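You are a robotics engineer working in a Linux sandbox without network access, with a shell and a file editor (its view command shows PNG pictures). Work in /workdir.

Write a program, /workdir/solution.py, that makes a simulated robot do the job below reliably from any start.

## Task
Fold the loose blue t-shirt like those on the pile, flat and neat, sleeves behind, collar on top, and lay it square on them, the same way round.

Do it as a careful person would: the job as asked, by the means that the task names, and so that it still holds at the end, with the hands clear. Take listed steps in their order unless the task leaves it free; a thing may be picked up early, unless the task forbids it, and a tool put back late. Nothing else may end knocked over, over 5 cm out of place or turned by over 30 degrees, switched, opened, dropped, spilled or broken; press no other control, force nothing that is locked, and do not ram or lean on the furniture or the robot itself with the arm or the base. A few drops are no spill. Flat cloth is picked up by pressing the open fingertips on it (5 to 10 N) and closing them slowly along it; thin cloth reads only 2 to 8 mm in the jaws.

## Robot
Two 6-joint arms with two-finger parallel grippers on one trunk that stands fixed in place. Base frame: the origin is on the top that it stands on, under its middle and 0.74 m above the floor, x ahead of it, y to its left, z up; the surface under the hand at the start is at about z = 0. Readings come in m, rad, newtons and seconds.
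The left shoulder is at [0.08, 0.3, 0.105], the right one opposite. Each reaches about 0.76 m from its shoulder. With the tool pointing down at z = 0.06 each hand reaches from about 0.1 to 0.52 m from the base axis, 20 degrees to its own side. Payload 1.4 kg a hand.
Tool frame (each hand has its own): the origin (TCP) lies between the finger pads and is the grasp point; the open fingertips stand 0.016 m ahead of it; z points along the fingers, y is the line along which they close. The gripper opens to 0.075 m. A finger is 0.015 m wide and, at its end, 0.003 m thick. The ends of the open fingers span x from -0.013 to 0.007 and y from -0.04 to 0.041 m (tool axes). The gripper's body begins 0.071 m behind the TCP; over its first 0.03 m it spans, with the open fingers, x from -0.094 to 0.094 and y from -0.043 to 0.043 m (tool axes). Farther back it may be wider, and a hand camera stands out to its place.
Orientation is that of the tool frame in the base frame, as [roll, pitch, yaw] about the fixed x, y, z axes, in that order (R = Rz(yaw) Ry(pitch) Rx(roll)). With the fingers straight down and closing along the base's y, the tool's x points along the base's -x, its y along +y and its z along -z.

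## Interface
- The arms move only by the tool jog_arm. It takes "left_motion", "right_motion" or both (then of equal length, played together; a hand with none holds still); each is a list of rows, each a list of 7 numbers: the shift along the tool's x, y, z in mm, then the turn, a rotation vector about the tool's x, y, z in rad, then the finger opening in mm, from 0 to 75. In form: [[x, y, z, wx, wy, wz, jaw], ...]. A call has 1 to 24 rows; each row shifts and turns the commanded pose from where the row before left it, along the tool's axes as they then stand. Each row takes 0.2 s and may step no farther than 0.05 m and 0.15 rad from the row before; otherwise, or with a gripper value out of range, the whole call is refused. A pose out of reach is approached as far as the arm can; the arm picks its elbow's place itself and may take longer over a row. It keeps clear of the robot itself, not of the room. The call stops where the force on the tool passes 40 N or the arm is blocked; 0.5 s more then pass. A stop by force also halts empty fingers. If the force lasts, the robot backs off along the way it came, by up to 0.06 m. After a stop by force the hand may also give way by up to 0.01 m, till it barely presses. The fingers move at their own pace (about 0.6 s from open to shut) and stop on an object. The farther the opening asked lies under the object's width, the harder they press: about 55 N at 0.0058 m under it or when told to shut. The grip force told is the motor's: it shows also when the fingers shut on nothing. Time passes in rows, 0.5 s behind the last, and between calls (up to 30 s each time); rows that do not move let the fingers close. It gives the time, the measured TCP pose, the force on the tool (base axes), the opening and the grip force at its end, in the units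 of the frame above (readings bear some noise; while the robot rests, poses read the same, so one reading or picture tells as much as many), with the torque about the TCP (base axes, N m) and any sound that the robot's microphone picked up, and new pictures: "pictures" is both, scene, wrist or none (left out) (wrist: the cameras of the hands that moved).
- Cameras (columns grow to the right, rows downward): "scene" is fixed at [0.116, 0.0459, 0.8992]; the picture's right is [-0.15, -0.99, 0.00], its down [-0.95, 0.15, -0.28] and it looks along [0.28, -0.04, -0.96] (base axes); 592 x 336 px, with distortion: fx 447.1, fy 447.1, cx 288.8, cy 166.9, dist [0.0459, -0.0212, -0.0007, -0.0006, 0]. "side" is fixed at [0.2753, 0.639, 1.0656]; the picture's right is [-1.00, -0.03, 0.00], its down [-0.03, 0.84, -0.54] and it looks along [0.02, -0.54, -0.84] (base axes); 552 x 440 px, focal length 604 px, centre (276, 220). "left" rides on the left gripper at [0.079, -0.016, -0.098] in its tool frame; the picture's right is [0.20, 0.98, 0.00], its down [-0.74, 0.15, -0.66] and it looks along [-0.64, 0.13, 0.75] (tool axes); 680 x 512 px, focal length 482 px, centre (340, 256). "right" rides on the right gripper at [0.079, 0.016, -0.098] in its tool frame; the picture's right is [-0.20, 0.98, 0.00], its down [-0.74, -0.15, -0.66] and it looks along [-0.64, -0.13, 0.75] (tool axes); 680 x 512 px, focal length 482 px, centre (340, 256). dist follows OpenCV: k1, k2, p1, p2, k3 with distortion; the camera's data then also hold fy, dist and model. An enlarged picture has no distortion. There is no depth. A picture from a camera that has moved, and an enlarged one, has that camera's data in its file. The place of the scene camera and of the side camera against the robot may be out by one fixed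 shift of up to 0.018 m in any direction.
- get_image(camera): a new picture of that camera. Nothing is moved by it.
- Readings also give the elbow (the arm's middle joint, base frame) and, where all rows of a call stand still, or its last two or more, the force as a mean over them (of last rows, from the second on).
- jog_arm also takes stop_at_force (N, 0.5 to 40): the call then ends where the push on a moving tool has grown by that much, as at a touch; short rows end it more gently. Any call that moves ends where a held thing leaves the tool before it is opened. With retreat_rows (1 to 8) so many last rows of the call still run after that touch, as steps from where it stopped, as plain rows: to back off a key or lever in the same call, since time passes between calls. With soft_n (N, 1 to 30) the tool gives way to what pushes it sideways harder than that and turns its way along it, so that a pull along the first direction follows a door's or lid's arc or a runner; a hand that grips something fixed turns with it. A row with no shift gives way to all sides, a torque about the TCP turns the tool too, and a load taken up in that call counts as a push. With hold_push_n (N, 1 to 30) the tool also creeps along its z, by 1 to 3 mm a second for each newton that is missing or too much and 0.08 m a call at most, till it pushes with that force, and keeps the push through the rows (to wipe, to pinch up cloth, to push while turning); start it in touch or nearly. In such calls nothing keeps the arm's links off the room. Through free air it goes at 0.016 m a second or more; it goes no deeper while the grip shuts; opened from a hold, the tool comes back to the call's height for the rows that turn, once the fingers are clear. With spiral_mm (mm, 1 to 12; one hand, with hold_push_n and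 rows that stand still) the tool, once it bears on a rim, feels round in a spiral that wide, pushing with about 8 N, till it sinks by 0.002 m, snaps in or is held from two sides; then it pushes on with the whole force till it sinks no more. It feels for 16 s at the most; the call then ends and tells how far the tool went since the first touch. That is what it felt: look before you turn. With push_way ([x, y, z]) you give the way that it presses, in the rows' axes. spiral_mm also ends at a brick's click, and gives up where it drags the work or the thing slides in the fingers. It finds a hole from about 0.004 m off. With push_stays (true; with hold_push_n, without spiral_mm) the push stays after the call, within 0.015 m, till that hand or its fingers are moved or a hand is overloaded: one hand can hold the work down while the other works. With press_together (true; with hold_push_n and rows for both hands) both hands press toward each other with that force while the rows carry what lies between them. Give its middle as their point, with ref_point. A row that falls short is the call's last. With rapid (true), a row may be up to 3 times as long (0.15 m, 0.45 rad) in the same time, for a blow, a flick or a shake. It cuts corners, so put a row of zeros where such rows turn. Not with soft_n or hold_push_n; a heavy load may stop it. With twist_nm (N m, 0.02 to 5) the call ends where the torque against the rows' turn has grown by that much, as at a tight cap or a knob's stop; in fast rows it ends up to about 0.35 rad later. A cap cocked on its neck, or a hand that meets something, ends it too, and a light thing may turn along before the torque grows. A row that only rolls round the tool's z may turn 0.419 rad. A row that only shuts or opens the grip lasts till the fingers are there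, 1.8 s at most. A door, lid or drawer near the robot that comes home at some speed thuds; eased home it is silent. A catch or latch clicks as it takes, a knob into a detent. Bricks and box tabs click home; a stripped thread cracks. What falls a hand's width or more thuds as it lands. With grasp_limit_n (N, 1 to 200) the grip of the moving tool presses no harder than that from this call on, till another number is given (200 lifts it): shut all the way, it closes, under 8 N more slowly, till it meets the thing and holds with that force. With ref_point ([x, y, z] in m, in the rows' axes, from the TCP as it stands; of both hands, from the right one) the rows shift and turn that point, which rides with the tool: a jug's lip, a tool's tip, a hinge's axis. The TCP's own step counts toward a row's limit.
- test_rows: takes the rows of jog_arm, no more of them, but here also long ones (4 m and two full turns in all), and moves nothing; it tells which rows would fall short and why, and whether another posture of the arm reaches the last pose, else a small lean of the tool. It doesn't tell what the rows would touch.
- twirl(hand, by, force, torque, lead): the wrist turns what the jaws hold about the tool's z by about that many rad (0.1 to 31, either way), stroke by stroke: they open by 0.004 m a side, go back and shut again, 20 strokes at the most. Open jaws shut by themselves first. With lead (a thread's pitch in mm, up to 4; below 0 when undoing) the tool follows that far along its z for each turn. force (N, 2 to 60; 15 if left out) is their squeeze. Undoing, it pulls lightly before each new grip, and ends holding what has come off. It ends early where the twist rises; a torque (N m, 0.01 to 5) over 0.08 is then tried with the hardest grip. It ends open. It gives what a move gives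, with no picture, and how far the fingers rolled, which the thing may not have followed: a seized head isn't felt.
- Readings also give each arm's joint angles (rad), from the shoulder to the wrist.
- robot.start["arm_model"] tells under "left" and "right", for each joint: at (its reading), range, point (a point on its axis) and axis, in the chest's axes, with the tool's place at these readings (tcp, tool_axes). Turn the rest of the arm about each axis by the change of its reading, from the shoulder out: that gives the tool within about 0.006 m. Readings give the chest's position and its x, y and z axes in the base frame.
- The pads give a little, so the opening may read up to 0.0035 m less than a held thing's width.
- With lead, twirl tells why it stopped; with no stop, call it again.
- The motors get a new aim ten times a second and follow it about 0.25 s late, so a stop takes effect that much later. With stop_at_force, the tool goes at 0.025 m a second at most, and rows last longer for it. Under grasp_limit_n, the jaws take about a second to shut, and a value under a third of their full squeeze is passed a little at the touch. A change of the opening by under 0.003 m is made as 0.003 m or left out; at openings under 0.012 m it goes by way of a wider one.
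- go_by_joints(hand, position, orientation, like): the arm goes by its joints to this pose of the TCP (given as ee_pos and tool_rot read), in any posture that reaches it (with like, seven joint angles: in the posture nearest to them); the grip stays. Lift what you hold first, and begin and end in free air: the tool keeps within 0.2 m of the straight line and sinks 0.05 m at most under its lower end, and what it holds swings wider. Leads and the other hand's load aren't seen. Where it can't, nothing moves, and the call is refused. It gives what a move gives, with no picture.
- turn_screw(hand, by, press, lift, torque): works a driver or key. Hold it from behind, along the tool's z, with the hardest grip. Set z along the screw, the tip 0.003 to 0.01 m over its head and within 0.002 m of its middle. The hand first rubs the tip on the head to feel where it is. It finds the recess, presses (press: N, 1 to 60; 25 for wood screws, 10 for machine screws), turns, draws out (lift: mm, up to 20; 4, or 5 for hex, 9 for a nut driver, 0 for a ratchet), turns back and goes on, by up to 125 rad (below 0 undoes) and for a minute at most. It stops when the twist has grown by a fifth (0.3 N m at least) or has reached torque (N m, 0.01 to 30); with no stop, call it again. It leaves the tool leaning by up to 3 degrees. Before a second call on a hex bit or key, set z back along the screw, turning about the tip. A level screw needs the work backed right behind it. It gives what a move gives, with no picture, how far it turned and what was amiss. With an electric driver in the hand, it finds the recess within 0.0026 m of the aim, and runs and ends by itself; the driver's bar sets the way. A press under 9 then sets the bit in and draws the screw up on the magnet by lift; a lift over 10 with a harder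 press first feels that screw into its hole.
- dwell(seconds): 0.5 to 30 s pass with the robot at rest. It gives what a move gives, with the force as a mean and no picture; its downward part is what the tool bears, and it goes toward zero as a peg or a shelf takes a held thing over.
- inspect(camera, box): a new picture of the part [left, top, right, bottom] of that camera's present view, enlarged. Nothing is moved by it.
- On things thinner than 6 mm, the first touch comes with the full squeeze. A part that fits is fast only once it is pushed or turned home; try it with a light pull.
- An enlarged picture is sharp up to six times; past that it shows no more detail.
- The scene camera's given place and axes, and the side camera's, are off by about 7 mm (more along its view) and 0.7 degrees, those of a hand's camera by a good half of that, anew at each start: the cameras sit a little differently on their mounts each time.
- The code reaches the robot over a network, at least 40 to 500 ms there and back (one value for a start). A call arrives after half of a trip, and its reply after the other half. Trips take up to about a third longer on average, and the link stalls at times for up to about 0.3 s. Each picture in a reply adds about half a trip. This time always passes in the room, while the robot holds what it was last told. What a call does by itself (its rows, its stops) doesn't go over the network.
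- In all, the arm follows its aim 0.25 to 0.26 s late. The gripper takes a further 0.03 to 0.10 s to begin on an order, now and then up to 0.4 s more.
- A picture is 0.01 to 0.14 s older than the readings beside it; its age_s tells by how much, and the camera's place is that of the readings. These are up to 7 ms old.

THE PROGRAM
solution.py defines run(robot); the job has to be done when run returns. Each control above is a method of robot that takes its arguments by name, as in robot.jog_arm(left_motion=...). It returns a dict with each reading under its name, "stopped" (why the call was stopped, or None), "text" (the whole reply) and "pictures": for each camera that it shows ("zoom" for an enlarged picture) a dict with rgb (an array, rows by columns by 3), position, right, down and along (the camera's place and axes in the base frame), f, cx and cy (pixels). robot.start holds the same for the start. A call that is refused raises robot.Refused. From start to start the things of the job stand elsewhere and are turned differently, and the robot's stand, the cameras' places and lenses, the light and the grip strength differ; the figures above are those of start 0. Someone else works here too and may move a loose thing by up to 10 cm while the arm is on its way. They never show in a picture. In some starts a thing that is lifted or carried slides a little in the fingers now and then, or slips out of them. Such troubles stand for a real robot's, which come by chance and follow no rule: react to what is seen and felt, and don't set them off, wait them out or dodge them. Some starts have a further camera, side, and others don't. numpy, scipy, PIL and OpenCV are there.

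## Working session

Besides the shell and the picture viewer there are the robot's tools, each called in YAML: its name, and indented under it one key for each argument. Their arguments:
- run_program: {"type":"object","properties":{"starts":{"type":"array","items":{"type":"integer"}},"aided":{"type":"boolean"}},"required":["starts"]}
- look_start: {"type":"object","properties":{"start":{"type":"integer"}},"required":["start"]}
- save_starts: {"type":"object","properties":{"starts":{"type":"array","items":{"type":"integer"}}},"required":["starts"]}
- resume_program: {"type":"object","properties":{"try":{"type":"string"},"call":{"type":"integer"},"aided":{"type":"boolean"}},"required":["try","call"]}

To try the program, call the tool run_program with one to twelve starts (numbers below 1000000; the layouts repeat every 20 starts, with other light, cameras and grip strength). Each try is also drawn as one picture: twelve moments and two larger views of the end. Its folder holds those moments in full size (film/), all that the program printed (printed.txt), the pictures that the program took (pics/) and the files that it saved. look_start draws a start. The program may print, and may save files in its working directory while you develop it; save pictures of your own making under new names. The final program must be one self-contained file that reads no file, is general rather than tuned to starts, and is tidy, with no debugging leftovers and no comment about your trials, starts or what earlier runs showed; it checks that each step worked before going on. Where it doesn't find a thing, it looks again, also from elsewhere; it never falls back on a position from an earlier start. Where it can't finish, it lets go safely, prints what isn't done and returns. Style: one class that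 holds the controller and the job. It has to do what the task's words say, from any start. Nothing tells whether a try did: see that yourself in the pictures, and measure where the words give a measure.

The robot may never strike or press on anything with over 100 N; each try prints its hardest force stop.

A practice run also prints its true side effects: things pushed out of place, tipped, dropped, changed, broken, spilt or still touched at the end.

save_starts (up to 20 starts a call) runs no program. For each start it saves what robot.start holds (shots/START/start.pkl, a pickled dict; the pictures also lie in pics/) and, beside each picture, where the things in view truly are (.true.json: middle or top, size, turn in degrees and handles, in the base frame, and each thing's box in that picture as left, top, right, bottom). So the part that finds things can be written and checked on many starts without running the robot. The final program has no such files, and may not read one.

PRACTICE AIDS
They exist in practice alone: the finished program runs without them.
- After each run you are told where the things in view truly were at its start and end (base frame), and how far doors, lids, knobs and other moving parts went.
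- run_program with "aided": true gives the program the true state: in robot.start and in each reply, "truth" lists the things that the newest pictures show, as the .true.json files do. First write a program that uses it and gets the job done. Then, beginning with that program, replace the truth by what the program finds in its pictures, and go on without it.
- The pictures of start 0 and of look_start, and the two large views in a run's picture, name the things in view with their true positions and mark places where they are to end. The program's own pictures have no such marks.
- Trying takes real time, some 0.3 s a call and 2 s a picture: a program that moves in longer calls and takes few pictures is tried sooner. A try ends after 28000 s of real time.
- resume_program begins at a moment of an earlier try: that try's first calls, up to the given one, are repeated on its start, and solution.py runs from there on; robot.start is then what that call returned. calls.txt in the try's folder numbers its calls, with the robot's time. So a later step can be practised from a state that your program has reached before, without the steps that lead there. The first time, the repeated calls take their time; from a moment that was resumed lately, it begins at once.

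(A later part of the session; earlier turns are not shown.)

run_program:
  starts: [140,142,143,144,145,147,148,149,153,154,155,156]
  aided: true

```text
start 140: the program ran to its end; ended at 286 s after 145 calls; force stops 0; side effects: none; picture: runs/026_start140/film.png
truly, at the start (base frame, m): blue t-shirt middle [0.364, 0.051, 0.002], its own corners (two of the hem, then the upper outer ends) [[0.141, -0.126, 0.002], [0.125, 0.207, 0.002], [0.467, 0.309, 0.003], [0.491, -0.195, 0.003]], the middle of its top edge [0.567, 0.061, 0.002], 100% lying open; folded blue t-shirt middle [0.236, 0.496, 0.031], turned -62.0 degrees; folded blue t-shirt middle [0.239, 0.484, 0.01], turned -64.0 degrees
truly, at the end (base frame, m): blue t-shirt middle [0.228, 0.499, 0.055], its own corners (two of the hem, then the upper outer ends) [[0.277, 0.602, 0.047], [0.346, 0.489, 0.047], [0.248, 0.522, 0.047], [0.204, 0.486, 0.046]], the middle of its top edge [0.323, 0.551, 0.05], 28% lying open; folded blue t-shirt middle [0.236, 0.487, 0.01], turned -64.0 degrees; folded blue t-shirt middle [0.226, 0.506, 0.031], turned -60.0 degrees

start 142: the program ran to its end; ended at 348 s after 167 calls; force stops 0; side effects: none; picture: runs/026_start142/film.png
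truly, at the start (base frame, m): blue t-shirt middle [0.317, 0.018, 0.002], its own corners (two of the hem, then the upper outer ends) [[0.046, -0.072, 0.002], [0.145, 0.246, 0.002], [0.502, 0.225, 0.003], [0.351, -0.257, 0.003]], the middle of its top edge [0.51, -0.042, 0.002], 100% lying open; folded blue t-shirt middle [0.255, 0.529, 0.031], turned -62.0 degrees; folded blue t-shirt middle [0.257, 0.517, 0.01], turned -65.0 degrees
truly, at the end (base frame, m): blue t-shirt middle [0.249, 0.528, 0.054], its own corners (two of the hem, then the upper outer ends) [[0.299, 0.628, 0.048], [0.359, 0.496, 0.047], [0.263, 0.581, 0.056], [0.308, 0.516, 0.047]], the middle of its top edge [0.342, 0.581, 0.043], 28% lying open; folded blue t-shirt middle [0.254, 0.53, 0.031], turned -62.0 degrees; folded blue t-shirt middle [0.257, 0.517, 0.01], turned -65.0 degrees

start 143: the program ran to its end; ended at 341 s after 174 calls; force stops 1, the hardest at 40 N; side effects: none; picture: runs/026_start143/film.png
truly, at the start (base frame, m): blue t-shirt middle [0.305, 0.012, 0.002], its own corners (two of the hem, then the upper outer ends) [[0.124, -0.209, 0.002], [0.038, 0.112, 0.002], [0.35, 0.285, 0.003], [0.481, -0.202, 0.003]], the middle of its top edge [0.501, 0.064, 0.002], 100% lying open; folded blue t-shirt middle [0.277, 0.518, 0.031], turned -85.0 degrees; folded blue t-shirt middle [0.279, 0.513, 0.01], turned -87.0 degrees
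truly, at the end (base frame, m): blue t-shirt middle [0.28, 0.509, 0.051], its own corners (two of the hem, then the upper outer ends) [[0.386, 0.578, 0.051], [0.386, 0.432, 0.027], [0.312, 0.559, 0.054], [0.285, 0.544, 0.046]], the middle of its top edge [0.381, 0.525, 0.048], 28% lying open; folded blue t-shirt middle [0.275, 0.527, 0.031], turned -78.0 degrees; folded blue t-shirt middle [0.279, 0.521, 0.01], turned -83.0 degrees

start 144: the program ran to its end; ended at 123 s after 65 calls; force stops 0; side effects: none; picture: runs/026_start144/film.png
truly, at the start (base frame, m): blue t-shirt middle [0.329, -0.058, 0.002], its own corners (two of the hem, then the upper outer ends) [[0.153, -0.283, 0.002], [0.06, 0.037, 0.002], [0.369, 0.216, 0.003], [0.509, -0.269, 0.003]], the middle of its top edge [0.524, -0.002, 0.002], 100% lying open; folded blue t-shirt middle [0.317, 0.372, 0.031], turned -115.0 degrees; folded blue t-shirt middle [0.31, 0.37, 0.01], turned -118.0 degrees
truly, at the end (base frame, m): blue t-shirt middle [0.318, -0.05, 0.005], its own corners (two of the hem, then the upper outer ends) [[0.105, -0.191, 0.002], [0.104, 0.065, 0.007], [0.443, -0.072, 0.019], [0.416, -0.269, 0.002]], the middle of its top edge [0.511, -0.022, 0.002], 75% lying open; folded blue t-shirt middle [0.317, 0.372, 0.031], turned -115.0 degrees; folded blue t-shirt middle [0.31, 0.37, 0.01], turned -118.0 degrees

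start 145: the program ran to its end; ended at 327 s after 162 calls; force stops 0; side effects: none; picture: runs/026_start145/film.png
truly, at the start (base frame, m): blue t-shirt middle [0.44, 0.081, 0.002], its own corners (two of the hem, then the upper outer ends) [[0.233, -0.115, 0.002], [0.188, 0.215, 0.002], [0.52, 0.346, 0.003], [0.588, -0.154, 0.003]], the middle of its top edge [0.641, 0.108, 0.002], 100% lying open; folded blue t-shirt middle [0.241, 0.469, 0.031], turned -74.0 degrees; folded blue t-shirt middle [0.243, 0.466, 0.01], turned -77.0 degrees
truly, at the end (base frame, m): blue t-shirt middle [0.238, 0.483, 0.053], its own corners (two of the hem, then the upper outer ends) [[0.308, 0.601, 0.042], [0.332, 0.433, 0.046], [0.277, 0.508, 0.047], [0.242, 0.492, 0.046]], the middle of its top edge [0.333, 0.525, 0.05], 28% lying open; folded blue t-shirt middle [0.241, 0.469, 0.031], turned -74.0 degrees; folded blue t-shirt middle [0.243, 0.466, 0.01], turned -77.0 degrees

start 147: the program ran to its end; ended at 301 s after 153 calls; force stops 0; side effects: none; picture: runs/026_start147/film.png
truly, at the start (base frame, m): blue t-shirt middle [0.378, 0.01, 0.002], its own corners (two of the hem, then the upper outer ends) [[0.202, -0.215, 0.002], [0.109, 0.105, 0.002], [0.418, 0.284, 0.003], [0.558, -0.201, 0.003]], the middle of its top edge [0.573, 0.066, 0.002], 100% lying open; folded blue t-shirt middle [0.24, 0.534, 0.031], turned -61.0 degrees; folded blue t-shirt middle [0.242, 0.523, 0.01], turned -64.0 degrees
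truly, at the end (base frame, m): blue t-shirt middle [0.237, 0.538, 0.055], its own corners (two of the hem, then the upper outer ends) [[0.288, 0.644, 0.048], [0.352, 0.509, 0.056], [0.272, 0.592, 0.047], [0.253, 0.536, 0.047]], the middle of its top edge [0.327, 0.596, 0.046], 28% lying open; folded blue t-shirt middle [0.235, 0.537, 0.031], turned -60.0 degrees; folded blue t-shirt middle [0.241, 0.524, 0.01], turned -63.0 degrees

start 148: the program ran to its end; ended at 312 s after 150 calls; force stops 0; side effects: none; picture: runs/026_start148/film.png
truly, at the start (base frame, m): blue t-shirt middle [0.414, 0.0, 0.002], its own corners (two of the hem, then the upper outer ends) [[0.208, -0.198, 0.002], [0.161, 0.132, 0.002], [0.492, 0.266, 0.003], [0.563, -0.234, 0.003]], the middle of its top edge [0.615, 0.028, 0.002], 100% lying open; folded blue t-shirt middle [0.241, 0.47, 0.031], turned -96.0 degrees; folded blue t-shirt middle [0.239, 0.457, 0.01], turned -99.0 degrees
truly, at the end (base frame, m): blue t-shirt middle [0.239, 0.474, 0.055], its own corners (two of the hem, then the upper outer ends) [[0.341, 0.523, 0.048], [0.314, 0.378, 0.047], [0.292, 0.496, 0.057], [0.246, 0.492, 0.047]], the middle of its top edge [0.337, 0.468, 0.049], 26% lying open; folded blue t-shirt middle [0.241, 0.47, 0.031], turned -96.0 degrees; folded blue t-shirt middle [0.239, 0.457, 0.01], turned -99.0 degrees

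start 149: the program ran to its end; ended at 267 s after 132 calls; force stops 0; side effects: none; picture: runs/026_start149/film.png
truly, at the start (base frame, m): blue t-shirt middle [0.356, -0.066, 0.002], its own corners (two of the hem, then the upper outer ends) [[0.113, -0.216, 0.002], [0.137, 0.116, 0.002], [0.488, 0.177, 0.003], [0.453, -0.326, 0.003]], the middle of its top edge [0.558, -0.081, 0.002], 100% lying open; folded blue t-shirt middle [0.313, 0.448, 0.031], turned -87.0 degrees; folded blue t-shirt middle [0.313, 0.441, 0.01], turned -90.0 degrees
truly, at the end (base frame, m): blue t-shirt middle [0.313, 0.455, 0.055], its own corners (two of the hem, then the upper outer ends) [[0.405, 0.509, 0.047], [0.4, 0.379, 0.046], [0.352, 0.487, 0.056], [0.323, 0.439, 0.046]], the middle of its top edge [0.418, 0.465, 0.047], 27% lying open; folded blue t-shirt middle [0.309, 0.454, 0.031], turned -86.0 degrees; folded blue t-shirt middle [0.313, 0.442, 0.01], turned -89.0 degrees

start 153: the program ran to its end; ended at 314 s after 139 calls; force stops 0; side effects: none; picture: runs/026_start153/film.png
truly, at the start (base frame, m): blue t-shirt middle [0.428, 0.038, 0.002], its own corners (two of the hem, then the upper outer ends) [[0.202, -0.136, 0.002], [0.191, 0.197, 0.002], [0.535, 0.294, 0.003], [0.551, -0.21, 0.003]], the middle of its top edge [0.631, 0.045, 0.002], 100% lying open; folded blue t-shirt middle [0.224, 0.483, 0.031], turned -89.0 degrees; folded blue t-shirt middle [0.223, 0.474, 0.01], turned -92.0 degrees
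truly, at the end (base frame, m): blue t-shirt middle [0.221, 0.487, 0.055], its own corners (two of the hem, then the upper outer ends) [[0.31, 0.546, 0.048], [0.312, 0.415, 0.047], [0.247, 0.506, 0.047], [0.214, 0.542, 0.051]], the middle of its top edge [0.326, 0.493, 0.049], 25% lying open; folded blue t-shirt middle [0.223, 0.487, 0.031], turned -89.0 degrees; folded blue t-shirt middle [0.223, 0.474, 0.01], turned -92.0 degrees

start 154: the program ran to its end; ended at 304 s after 136 calls; force stops 0; side effects: none; picture: runs/026_start154/film.png
truly, at the start (base frame, m): blue t-shirt middle [0.372, -0.079, 0.002], its own corners (two of the hem, then the upper outer ends) [[0.145, -0.252, 0.002], [0.136, 0.081, 0.002], [0.48, 0.177, 0.003], [0.494, -0.328, 0.003]], the middle of its top edge [0.575, -0.073, 0.002], 100% lying open; folded blue t-shirt middle [0.259, 0.358, 0.031], turned -76.0 degrees; folded blue t-shirt middle [0.261, 0.356, 0.01], turned -79.0 degrees
truly, at the end (base frame, m): blue t-shirt middle [0.261, 0.355, 0.054], its own corners (two of the hem, then the upper outer ends) [[0.349, 0.418, 0.048], [0.368, 0.289, 0.046], [0.294, 0.382, 0.047], [0.242, 0.413, 0.055]], the middle of its top edge [0.356, 0.392, 0.048], 28% lying open; folded blue t-shirt middle [0.259, 0.358, 0.031], turned -76.0 degrees; folded blue t-shirt middle [0.261, 0.356, 0.01], turned -79.0 degrees

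start 155: the program ran to its end; ended at 307 s after 135 calls; force stops 0; side effects: none; picture: runs/026_start155/film.png
truly, at the start (base frame, m): blue t-shirt middle [0.386, 0.009, 0.002], its own corners (two of the hem, then the upper outer ends) [[0.126, -0.109, 0.002], [0.192, 0.217, 0.002], [0.548, 0.234, 0.003], [0.449, -0.261, 0.003]], the middle of its top edge [0.585, -0.031, 0.002], 100% lying open; folded blue t-shirt middle [0.243, 0.469, 0.031], turned -71.0 degrees; folded blue t-shirt middle [0.245, 0.464, 0.01], turned -74.0 degrees
truly, at the end (base frame, m): blue t-shirt middle [0.244, 0.478, 0.055], its own corners (two of the hem, then the upper outer ends) [[0.319, 0.572, 0.047], [0.348, 0.449, 0.047], [0.277, 0.526, 0.048], [0.219, 0.497, 0.046]], the middle of its top edge [0.334, 0.507, 0.048], 26% lying open; folded blue t-shirt middle [0.239, 0.473, 0.031], turned -69.0 degrees; folded blue t-shirt middle [0.244, 0.465, 0.01], turned -73.0 degrees

start 156: the program ran to its end; ended at 302 s after 140 calls; force stops 0; side effects: none; picture: runs/026_start156/film.png
truly, at the start (base frame, m): blue t-shirt middle [0.366, -0.02, 0.002], its own corners (two of the hem, then the upper outer ends) [[0.094, -0.107, 0.002], [0.197, 0.21, 0.002], [0.553, 0.185, 0.003], [0.398, -0.295, 0.003]], the middle of its top edge [0.559, -0.082, 0.002], 100% lying open; folded blue t-shirt middle [0.276, 0.437, 0.031], turned -119.0 degrees; folded blue t-shirt middle [0.269, 0.435, 0.01], turned -122.0 degrees
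truly, at the end (base frame, m): blue t-shirt middle [0.27, 0.438, 0.056], its own corners (two of the hem, then the upper outer ends) [[0.373, 0.436, 0.048], [0.299, 0.338, 0.054], [0.271, 0.421, 0.046], [0.281, 0.449, 0.047]], the middle of its top edge [0.362, 0.39, 0.048], 26% lying open; folded blue t-shirt middle [0.277, 0.44, 0.031], turned -118.0 degrees; folded blue t-shirt middle [0.27, 0.436, 0.01], turned -121.0 degrees
```

```bash
cd /workdir && cat dev/p1.py
```

```text
"""Folds a t-shirt that lies face down and lays it on a pile of folded ones.

A frame is (x, y, yaw) on the table. In a frame, u runs toward the collar and v to the left of it.
A pose of a hand is (position, rotation, jaw opening in mm, force that it exerts in N).
"""
import cv2
import numpy as np
from scipy.optimize import least_squares, lsq_linear
from scipy.spatial import cKDTree
from scipy.spatial.transform import Rotation

HANDS = ('left', 'right')
SIDE = {'left': 1, 'right': -1}
UP = np.array([0.0, 0.0, 1.0])
DOWN = np.diag([-1.0, 1.0, -1.0])
FREE = np.zeros(3)

# The arm: its moving joints, their stiffness (N m / rad) and how far friction makes them trail (rad).
JOINTS = [0, 1, 3, 4, 5, 6]
STIFFNESS = np.array([80.0, 80.0, 80.0, 10.0, 10.0, 10.0])
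LAG_RISING = np.array([0.007, 0.013, 0.015, 0.018, 0.018, 0.020])
LAG_FALLING = np.array([0.007, 0.013, 0.023, 0.018, 0.018, 0.020])
TIP = 0.016

# Likely size of the unknown errors: a camera's shift and turn, then an arm's base shift and joint offsets.
SCENE_SPREAD = np.repeat([0.012, 0.01], 3)
HAND_SPREAD = np.repeat([0.003, 0.006, 0.02, 0.03, 0.03], 3)

# The cut of the shirt, from the middle of its hem.
HALF_SHIRT = np.array([(0, 0), (0, 0.1665), (0.263, 0.1675), (0.2505, 0.206), (0.336, 0.260), (0.349, 0.253),
                       (0.393, 0.178), (0.436, 0.074), (0.451, 0.054), (0.441, 0.038), (0.435, 0)])
FOLD_LINE = 0.094
HALF_STRIP = np.r_[[(0, 0), (0, FOLD_LINE), (0.428, FOLD_LINE)], HALF_SHIRT[7:]]
# Its outline when flat, with the left side folded in, and with both; and its size when folded in two.
SHIRT, ONE_SLEEVE, STRIP = (np.r_[left, right[-2:0:-1] * [1, -1]] for left, right in
                            ((HALF_SHIRT, HALF_SHIRT), (HALF_STRIP, HALF_SHIRT), (HALF_STRIP, HALF_STRIP)))
FOLDED = np.array([0.229, 0.189])
PILE_TOP = 0.042

# Where both arms can work on the shirt, and how far it may be set aside from there to clear the pile.
WORK = np.array([0.08, 0.02, 0.0])
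ASIDE = np.array([0.0, -0.04, -0.18])

# In the folded shirt's frame: where it is held to be dragged, and the point that it then swivels about.
GRIP = np.array([-0.035, 0.088])
PIVOT = GRIP * (1 - 0.17 / np.linalg.norm(GRIP))

# The foot of the left arm, with a margin.
LEFT_FOOT = np.array([(0.0, 0.24), (0.0, 0.36), (0.122, 0.36), (0.122, 0.24)])

# Spots that the left hand's camera is held over to search the table.
LOOKOUTS = np.array([(0.27, 0.47, 0), (0.45, 0.35, 0), (0.4, 0.05, 0), (0.22, 0.1, 0)])

# The part of the table that is mapped, and the map's cell.
MAP_LOW, MAP_HIGH, CELL = np.array([0.0, -0.42]), np.array([0.74, 0.76]), 0.002


def turn(vector):
    return cv2.Rodrigues(np.asarray(vector, float))[0]


def turn_vector(matrix):
    return Rotation.from_matrix(matrix).as_rotvec()


def wrapped(angle):
    return (angle + np.pi) % (2 * np.pi) - np.pi


def heading(yaw):
    return np.array([np.cos(yaw), np.sin(yaw), 0.0])


def tool(yaw, lean=0.0, toward=0.0):
    """A tool turned by yaw whose fingers lean out of the vertical in the direction 'toward'."""
    return turn(-lean * heading(toward + np.pi / 2)) @ turn(yaw * UP) @ DOWN


def place(frame, u, v, z=0.0):
    return np.array([frame[0], frame[1], z]) + u * heading(frame[2]) + v * heading(frame[2] + np.pi / 2)


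def into(frame, points):
    return (points[..., :2] - frame[:2]) @ turn(frame[2] * UP)[:2, :2]


def out_of(frame, points):
    return points @ turn(frame[2] * UP)[:2, :2].T + frame[:2]


def swivelled(frame, pivot, angle):
    """The frame turned about one of its own points."""
    yaw = frame[2] + angle
    return np.r_[out_of(frame, pivot) - out_of(np.array([0, 0, yaw]), pivot), yaw]


def agree(a, b, distance, angle):
    """Whether two frames lie that close together."""
    return np.hypot(*(a - b)[:2]) < distance and abs(wrapped(a[2] - b[2])) < angle


def box(size):
    return np.array([(-1, -1), (-1, 1), (1, 1), (1, -1)]) * size / 2


def apart(a, b):
    """The gap between two convex polygons; below zero where they overlap."""
    edges = np.r_[a - np.roll(a, 1, 0), b - np.roll(b, 1, 0)]
    normals = edges[:, ::-1] * [1, -1] / np.linalg.norm(edges, axis=1)[:, None]
    on_a, on_b = a @ normals.T, b @ normals.T
    return max((on_a.min(0) - on_b.max(0)).max(), (on_b.min(0) - on_a.max(0)).max())


def outline_gap(polygon):
    """A function that gives the signed distance of points from the polygon's outline."""
    ends = zip(polygon, np.roll(polygon, -1, 0))
    dots = np.concatenate([np.linspace(a, b, int(np.linalg.norm(b - a) / 0.001) + 1, endpoint=False) for a, b in ends])
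    normals = (np.roll(dots, -1, 0) - dots)[:, ::-1] * [-1, 1]
    tree = cKDTree(dots)

    def gap(points):
        distance, nearest = tree.query(points)
        offset = np.sum((points - dots[nearest]) * normals[nearest], 1) / np.linalg.norm(normals[nearest], axis=1)
        return np.where(distance > 0.002, np.copysign(distance, offset), offset)
    return gap


def project(camera, points):
    offset = np.asarray(points, float) - camera['position']
    depth = np.maximum(offset @ camera['along'], 1e-6)
    x, y = offset @ camera['right'] / depth, offset @ camera['down'] / depth
    if 'dist' in camera:
        k1, k2, p1, p2, k3 = camera['dist']
        r2 = np.minimum(x * x + y * y, 1.5)
        gain = 1 + r2 * (k1 + r2 * (k2 + r2 * k3))
        x, y = x * gain + 2 * p1 * x * y + p2 * (r2 + 2 * x * x), y * gain + p1 * (r2 + 2 * y * y) + 2 * p2 * x * y
    return np.stack([camera['cx'] + camera['f'] * x, camera['cy'] + camera.get('fy', camera['f']) * y], -1)


def sight_lines(camera, pixels):
    lens = np.array([[camera['f'], 0, camera['cx']], [0, camera.get('fy', camera['f']), camera['cy']], [0, 0, 1]], float)
    if not len(pixels):
        return np.zeros((0, 3))
    flat = cv2.undistortPoints(pixels[:, None], lens, np.array(camera.get('dist', np.zeros(5)), float))[:, 0]
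    return np.c_[flat, np.ones(len(flat))]


def on_plane(camera, lines, z):
    """Where the sight lines meet the plane at height z, and how far off that is."""
    ways = lines @ np.array([camera['right'], camera['down'], camera['along']])
    reach = (z - camera['position'][2]) / np.minimum(ways[:, 2], -1e-3)
    return (camera['position'] + ways * reach[:, None])[:, :2], reach


def top_view(camera, image, z):
    """The image laid on the plane at height z: rows along x, columns along y, zero where unseen."""
    x, y = np.meshgrid(*(np.arange(a, b, CELL) for a, b in zip(MAP_LOW, MAP_HIGH)), indexing='ij')
    pixel = np.clip(project(camera, np.stack([x, y, np.full_like(x, z)], -1)) - 0.5, -9, 1e4).astype(np.float32)
    return cv2.remap(image.astype(np.float32), pixel[..., 0], pixel[..., 1], cv2.INTER_LINEAR)


def map_points(mask):
    return np.argwhere(mask) * CELL + MAP_LOW


def map_mask(polygon):
    mask = np.zeros([len(np.arange(a, b, CELL)) for a, b in zip(MAP_LOW, MAP_HIGH)], np.uint8)
    return cv2.fillPoly(mask, [np.round((polygon - MAP_LOW) / CELL)[:, ::-1].astype(np.int32)], 1) > 0


def grown(mask, size):
    return cv2.dilate(mask.astype(np.uint8), np.ones((size, size))) > 0


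def shrunk(mask, size):
    return cv2.erode(mask.astype(np.uint8), np.ones((size, size))) > 0


def cloth_and_table(rgb):
    """Masks of the blue cloth and of the light table top."""
    smooth = cv2.GaussianBlur(rgb.astype(np.float32), (0, 0), 0.8)
    red = smooth[..., 0]
    blue = (smooth[..., 2] - red) / (smooth.sum(-1) + 30) > 0.07
    cloth = grown(shrunk(blue, 5), 5)
    return cloth, (red > 0.5 * np.percentile(red, 90)) & ~cloth


def cloth_edge(camera):
    """Sight lines to the places where the cloth ends on the bare table."""
    cloth, table = cloth_and_table(camera['rgb'])
    hidden = grown(shrunk(~cloth & ~table, 7), 15)
    rows, columns = np.nonzero(cloth & ~shrunk(cloth, 3) & grown(table, 7) & ~hidden)
    return sight_lines(camera, np.c_[columns, rows] + 0.5)


def pattern(weights, frame):
    """The cells of a map that carry weight, as points in the frame, and their shares of the weight."""
    return into(frame, map_points(weights != 0)), weights[weights != 0] / np.abs(weights).sum()


def outline_pattern(polygon):
    """A pattern of cloth inside the polygon and table round it."""
    frame = np.r_[(MAP_LOW + MAP_HIGH) / 2 - polygon.mean(0), 0]
    inside = map_mask(out_of(frame, polygon))
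    return pattern(2.0 * inside - grown(inside, 19), frame)


def best_match(evidence, points, weights, yaws, step=1):
    """The frame in which a pattern agrees best with the map of evidence, and its score (1 at best)."""
    cell = step * CELL
    half = int(np.linalg.norm(points, axis=1).max() / cell) + 2
    coarse = cv2.blur(evidence, (step, step))[::step, ::step]
    best = (-np.inf, None)
    for yaw in yaws:
        kernel = np.zeros((2 * half + 1, 2 * half + 1), np.float32)
        np.add.at(kernel, tuple(np.round(out_of(np.array([0, 0, yaw]), points) / cell).astype(int).T + half), weights)
        score = cv2.filter2D(coarse, -1, kernel, borderType=cv2.BORDER_CONSTANT)
        at = np.unravel_index(score.argmax(), score.shape)
        if score[at] > best[0]:
            best = (score[at], np.r_[MAP_LOW + cell * np.array(at), wrapped(yaw)])
    return best[1], float(best[0])


def silhouette(evidence, spot):
    """The outline of the piece of cloth that lies at the spot or nearest to it; None if there is none."""
    cloth = grown(shrunk(evidence > 0.3, 3), 3).astype(np.uint8)
    shapes = cv2.findContours(cloth, cv2.RETR_EXTERNAL, cv2.CHAIN_APPROX_NONE)[0]
    shapes = [(shape[:, 0, ::-1] * CELL + MAP_LOW).astype(np.float32) for shape in shapes]
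    return max((shape for shape in shapes if cv2.contourArea(shape) > 0.012), default=None,
               key=lambda shape: cv2.pointPolygonTest(shape, (float(spot[0]), float(spot[1])), True))


def rectangle(outline, yaw):
    """The frame and size of the rectangle along the outline's straight sides that is turned least from yaw."""
    hull = cv2.convexHull(outline)[:, 0]
    sides = (hull - np.roll(hull, 1, 0)) @ [1, 1j]
    for sharpness in (0, 3, 3):
        slants = np.exp(4j * (np.angle(sides) - yaw))
        yaw += np.angle(np.sum(np.abs(sides) * np.exp(sharpness * slants.real) * slants)) / 4
    flat = into(np.array([0, 0, yaw]), hull)
    middle = out_of(np.array([0, 0, yaw]), (flat.min(0) + flat.max(0)) / 2)
    return np.r_[middle, wrapped(yaw)], np.ptp(flat, axis=0) + CELL


def flanks(edge, u):
    """How far to the left of its frame the strip's left and right edges lie at u."""
    near = edge[np.abs(edge[:, 0] - u) < 0.02, 1]
    found = [near[np.abs(side * near - FOLD_LINE) < 0.05] for side in (1, -1)]
    return np.array([np.median(v) if len(v) > 3 else side * FOLD_LINE for v, side in zip(found, (1, -1))])


class GiveUp(Exception):
    pass


class ShirtFolder:
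    def __init__(self, robot):
        self.robot = robot
        self.last = robot.start
        self.errors = {'scene': np.zeros(6), 'left': np.zeros(15), 'right': np.zeros(15)}
        self.model, self.aim, self.q, self.lag, self.jaw = {}, {}, {}, {}, {}
        chest = np.array(robot.start['chest position'])
        for hand in HANDS:
            m = robot.start['arm_model'][hand]
            axes = np.array(m['axis'])[JOINTS]
            self.model[hand] = dict(
                at=np.array(m['at'])[JOINTS], range=np.array(m['range'])[JOINTS],
                point=np.array(m['point'])[JOINTS] + chest, axis=axes / np.linalg.norm(axes, axis=1)[:, None],
                tcp=np.array(m['tcp']) + chest, tool=Rotation.from_matrix(np.array(m['tool_axes']).T).as_matrix())
            self.jaw[hand] = min(75.0, 1000 * self.last[hand + '_gripper_width'])
        camera = robot.start['pictures']['left']
        p, R, _ = self.forward('left', self.joints('left'))
        self.mount = R.T @ (camera['position'] - p), R.T @ np.array([camera['right'], camera['down'], camera['along']]).T
        self.cut = SHIRT
        self.motif = None

    # Kinematics

    def forward(self, hand, q):
        """The tool's pose as the robot reads it at these joint angles, and its Jacobian."""
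        m = self.model[hand]
        R, t = np.eye(3), np.zeros(3)
        points, axes = np.empty((6, 3)), np.empty((6, 3))
        for i in range(6):
            points[i], axes[i] = R @ m['point'][i] + t, R @ m['axis'][i]
            step = turn(axes[i] * (q[i] - m['at'][i]))
            R, t = step @ R, step @ (t - points[i]) + points[i]
        p = R @ m['tcp'] + t
        return p, R @ m['tool'], np.r_[np.cross(axes, p - points).T, axes.T]

    def actual(self, hand, q):
        """The same with the arm's errors put right."""
        p, R, J = self.forward(hand, q + self.errors[hand][9:])
        return p + self.errors[hand][6:9], R, J

    def inverse(self, hand, p, R, q=None):
        """Joint angles that truly reach p, as near to the rotation R as the arm can be there."""
        m = self.model[hand]
        if q is None:
            q = m['at'].copy()
            radial = self.radial(hand, p)
            q[0] = radial * m['axis'][0, 2]
            q[5] = np.clip(wrapped(np.arctan2(-R[0, 1], R[1, 1]) - radial) * m['axis'][5, 2], -2, 2)
        weight = np.array([1, 1, 1, 0.05, 0.05, 0.05])
        low, high = m['range'][:, 0] + 0.05, m['range'][:, 1] - 0.05
        low[2], high[3] = 0.6, 1.38
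        q = np.clip(q, low, high)
        for _ in range(30):
            at, rot, J = self.actual(hand, q)
            error = np.r_[p - at, cv2.Rodrigues(R @ rot.T)[0].ravel()] * weight
            change = lsq_linear(np.r_[J * weight[:, None], 1e-3 * np.eye(6)], np.r_[error, np.zeros(6)], method='bvls',
                                bounds=(np.maximum(low - q, -0.4), np.minimum(high - q, 0.4))).x
            q = q + change
            if np.abs(change).max() < 2e-3:
                break
        return q

    def radial(self, hand, p):
        base = self.model[hand]['point'][0]
        return np.arctan2(p[1] - base[1], p[0] - base[0])

    def joints(self, hand):
        return np.array(self.last[hand + '_joint angles'])[JOINTS]

    def measured(self, hand):
        return self.actual(hand, self.joints(hand))[:2]

    def planned(self, hand):
        return self.actual(hand, self.q[hand])[:2]

    # Motion

    def anchor(self, hand):
        """Gives the arm an absolute aim where it stands, so that the relative rows start from a known pose."""
        self.q[hand], self.lag[hand] = self.joints(hand), np.zeros(6)
        p, R = np.array(self.last[hand + '_ee_pos']), self.last[hand + '_tool_rot']
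        self.aim[hand] = (p, Rotation.from_euler('xyz', R).as_matrix())
        self.last = self.robot.go_by_joints(hand=hand, position=p.tolist(), orientation=list(R))

    def motor_aim(self, hand, p, R, force):
        """The pose to command so that the soft joints, with their friction, reach p and R and exert the force."""
        q = self.inverse(hand, p, R, self.q[hand])
        self.lag[hand] = np.clip(self.lag[hand] + 4 * (q - self.q[hand]), -LAG_FALLING, LAG_RISING)
        self.q[hand] = q
        give = force @ self.actual(hand, q)[2][:3] / STIFFNESS
        limits = self.model[hand]['range']
        return self.forward(hand, np.clip(q + self.lag[hand] + give, limits[:, 0] + 0.01, limits[:, 1] - 0.01))[:2]

    def play(self, paths, **options):
        """Moves the hands together along their lists of poses."""
        rows = {hand: [] for hand in paths}
        for k in range(max(map(len, paths.values()))):
            steps = {hand: path[min(k, len(path) - 1)] for hand, path in paths.items()}
            aims = {hand: self.motor_aim(hand, p, R, force) for hand, (p, R, _, force) in steps.items()}
            parts = int(max(max(np.linalg.norm(p - self.aim[hand][0]) / 0.049,
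                                np.linalg.norm(turn_vector(self.aim[hand][1].T @ R)) / 0.148)
                            for hand, (p, R) in aims.items())) + 1
            for hand, (p, R) in aims.items():
                p0, R0 = self.aim[hand]
                spin = turn_vector(R0.T @ R) / parts
                self.jaw[hand] = float(steps[hand][2])
                for i in range(parts):
                    shift = (R0 @ turn(spin * i)).T @ (p - p0) * 1000 / parts
                    rows[hand].append([*map(float, shift), *map(float, spin), self.jaw[hand]])
                self.aim[hand] = (p, R)
        for i in range(0, len(rows[hand]), 24):
            self.last = self.robot.jog_arm(**{hand + '_motion': rows[hand][i:i + 24] for hand in rows}, **options)
            if self.last['stopped'] or 'out of reach' in self.last['text']:
                for hand in paths:
                    self.anchor(hand)
                return False
        return True

    def line(self, hand, *stops, step=0.025, start=None):
        """Poses along straight lines through the stops."""
        p0, R0, jaw0, force0 = start or (*self.planned(hand), self.jaw[hand], FREE)
        path = []
        for p, R, jaw, force in stops:
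            spin = turn_vector(R0.T @ R)
            n = int(max(np.linalg.norm(p - p0) / step, np.linalg.norm(spin) / 0.11)) + 1
            path += [(p0 + (p - p0) * t, R0 @ turn(spin * t), jaw0 + (jaw - jaw0) * t, force0 + (force - force0) * t)
                     for t in np.arange(1, n + 1) / n]
            p0, R0, jaw0, force0 = p, R, jaw, force
        return path

    def swing(self, hand, p, R, jaw):
        """Poses of a free move by the joints that doesn't dip on its way."""
        q0, q1 = self.q[hand], self.inverse(hand, p, R)
        p0, R0, _ = self.actual(hand, q0)
        p1, R1, _ = self.actual(hand, q1)
        n = int(max(np.linalg.norm(p1 - p0) / 0.036, np.linalg.norm(turn_vector(R0.T @ R1)) / 0.115)) + 1
        path = []
        for t in np.arange(1, n + 1) / n:
            at, rot, _ = self.actual(hand, q0 + (q1 - q0) * t)
            at[2] = max(at[2], p0[2] + (p1[2] - p0[2]) * t)
            path.append((at, rot, jaw, FREE))
        return path

    @staticmethod
    def touching(spot, R, jaw):
        """The TCP's place when the middle of the fingertips is over the spot and their lowest corner at its height."""
        return spot - TIP * R[:, 2] + UP * (abs(R[2, 1]) * (jaw / 2000 + 0.002) + abs(R[2, 0]) * 0.005)

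    # Seeing

    def snap(self, name):
        picture = self.robot.get_image(camera=name)['pictures'][name]
        return dict(picture, name=name, q=self.joints(name) if name in HANDS else None)

    def corrected(self, view):
        """The picture with its camera's errors put right."""
        name, errors = view['name'], self.errors[view['name']]
        if name in HANDS:
            p, R, _ = self.forward(name, view['q'])
            true_p, true_R, _ = self.actual(name, view['q'])
            position = true_p + true_R @ (R.T @ (view['position'] - p) + errors[:3])
            rotation = true_R @ turn(errors[3:6]) @ R.T
        else:
            position, rotation = view['position'] + errors[:3], turn(errors[3:6])
        return dict(view, position=position, **{axis: rotation @ view[axis] for axis in ('right', 'down', 'along')})

    def evidence(self, view, z):
        """A map that is 1 on cloth, -1 on the table and 0 where neither is seen."""
        cloth, table = cloth_and_table(view['rgb'])
        return top_view(self.corrected(view), 1.0 * cloth - table, z)

    def fit_cameras(self, views, shirt):
        """Fits the errors of these cameras and arms to the flat shirt's outline; gives each picture's agreement."""
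        gap = outline_gap(SHIRT)
        names = sorted({view['name'] for view in views})
        spreads = [HAND_SPREAD if name in HANDS else SCENE_SPREAD for name in names]
        sightings = []
        for view in views:
            lines = cloth_edge(view)
            points, reach = on_plane(self.corrected(view), lines, 0.002)
            leeway = 0.025 + 0.12 * reach * (view['name'] in HANDS)
            chosen = np.flatnonzero(np.abs(gap(into(shirt, points))) < np.minimum(leeway, 0.09))
            chosen = chosen[::len(chosen) // 150 + 1]
            noise = 0.0005 + 0.008 * reach[chosen] ** 2 if view['name'] in HANDS else 0.001
            sightings.append((view, lines[chosen], noise))

        def misfits(x):
            for name, spread, part in zip(names, spreads, np.split(x[3:], np.cumsum([len(s) for s in spreads]))):
                self.errors[name] = part * spread
            frame = shirt + 0.01 * x[:3]
            return [gap(into(frame, on_plane(self.corrected(view), lines, 0.002)[0])) / noise
                    for view, lines, noise in sightings]

        def cost(x, scale):
            misfit = np.concatenate(misfits(x))
            drift = [self.actual(view['name'], view['q'])[0] - self.forward(view['name'], view['q'])[0]
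                     for view in views if view['name'] in HANDS]
            return np.r_[misfit / np.sqrt(1 + np.abs(misfit) / scale + (misfit / scale) ** 2),
                         4 * x[3:], 400 * np.ravel(drift)]

        x = np.concatenate([np.zeros(3)] + [self.errors[name] / spread for name, spread in zip(names, spreads)])
        for scale in (30, 8, 3):
            x = least_squares(cost, x, args=(scale,), max_nfev=8).x
        return [np.mean(np.abs(m) < 4) if len(m) else 0.0 for m in misfits(x)]
```

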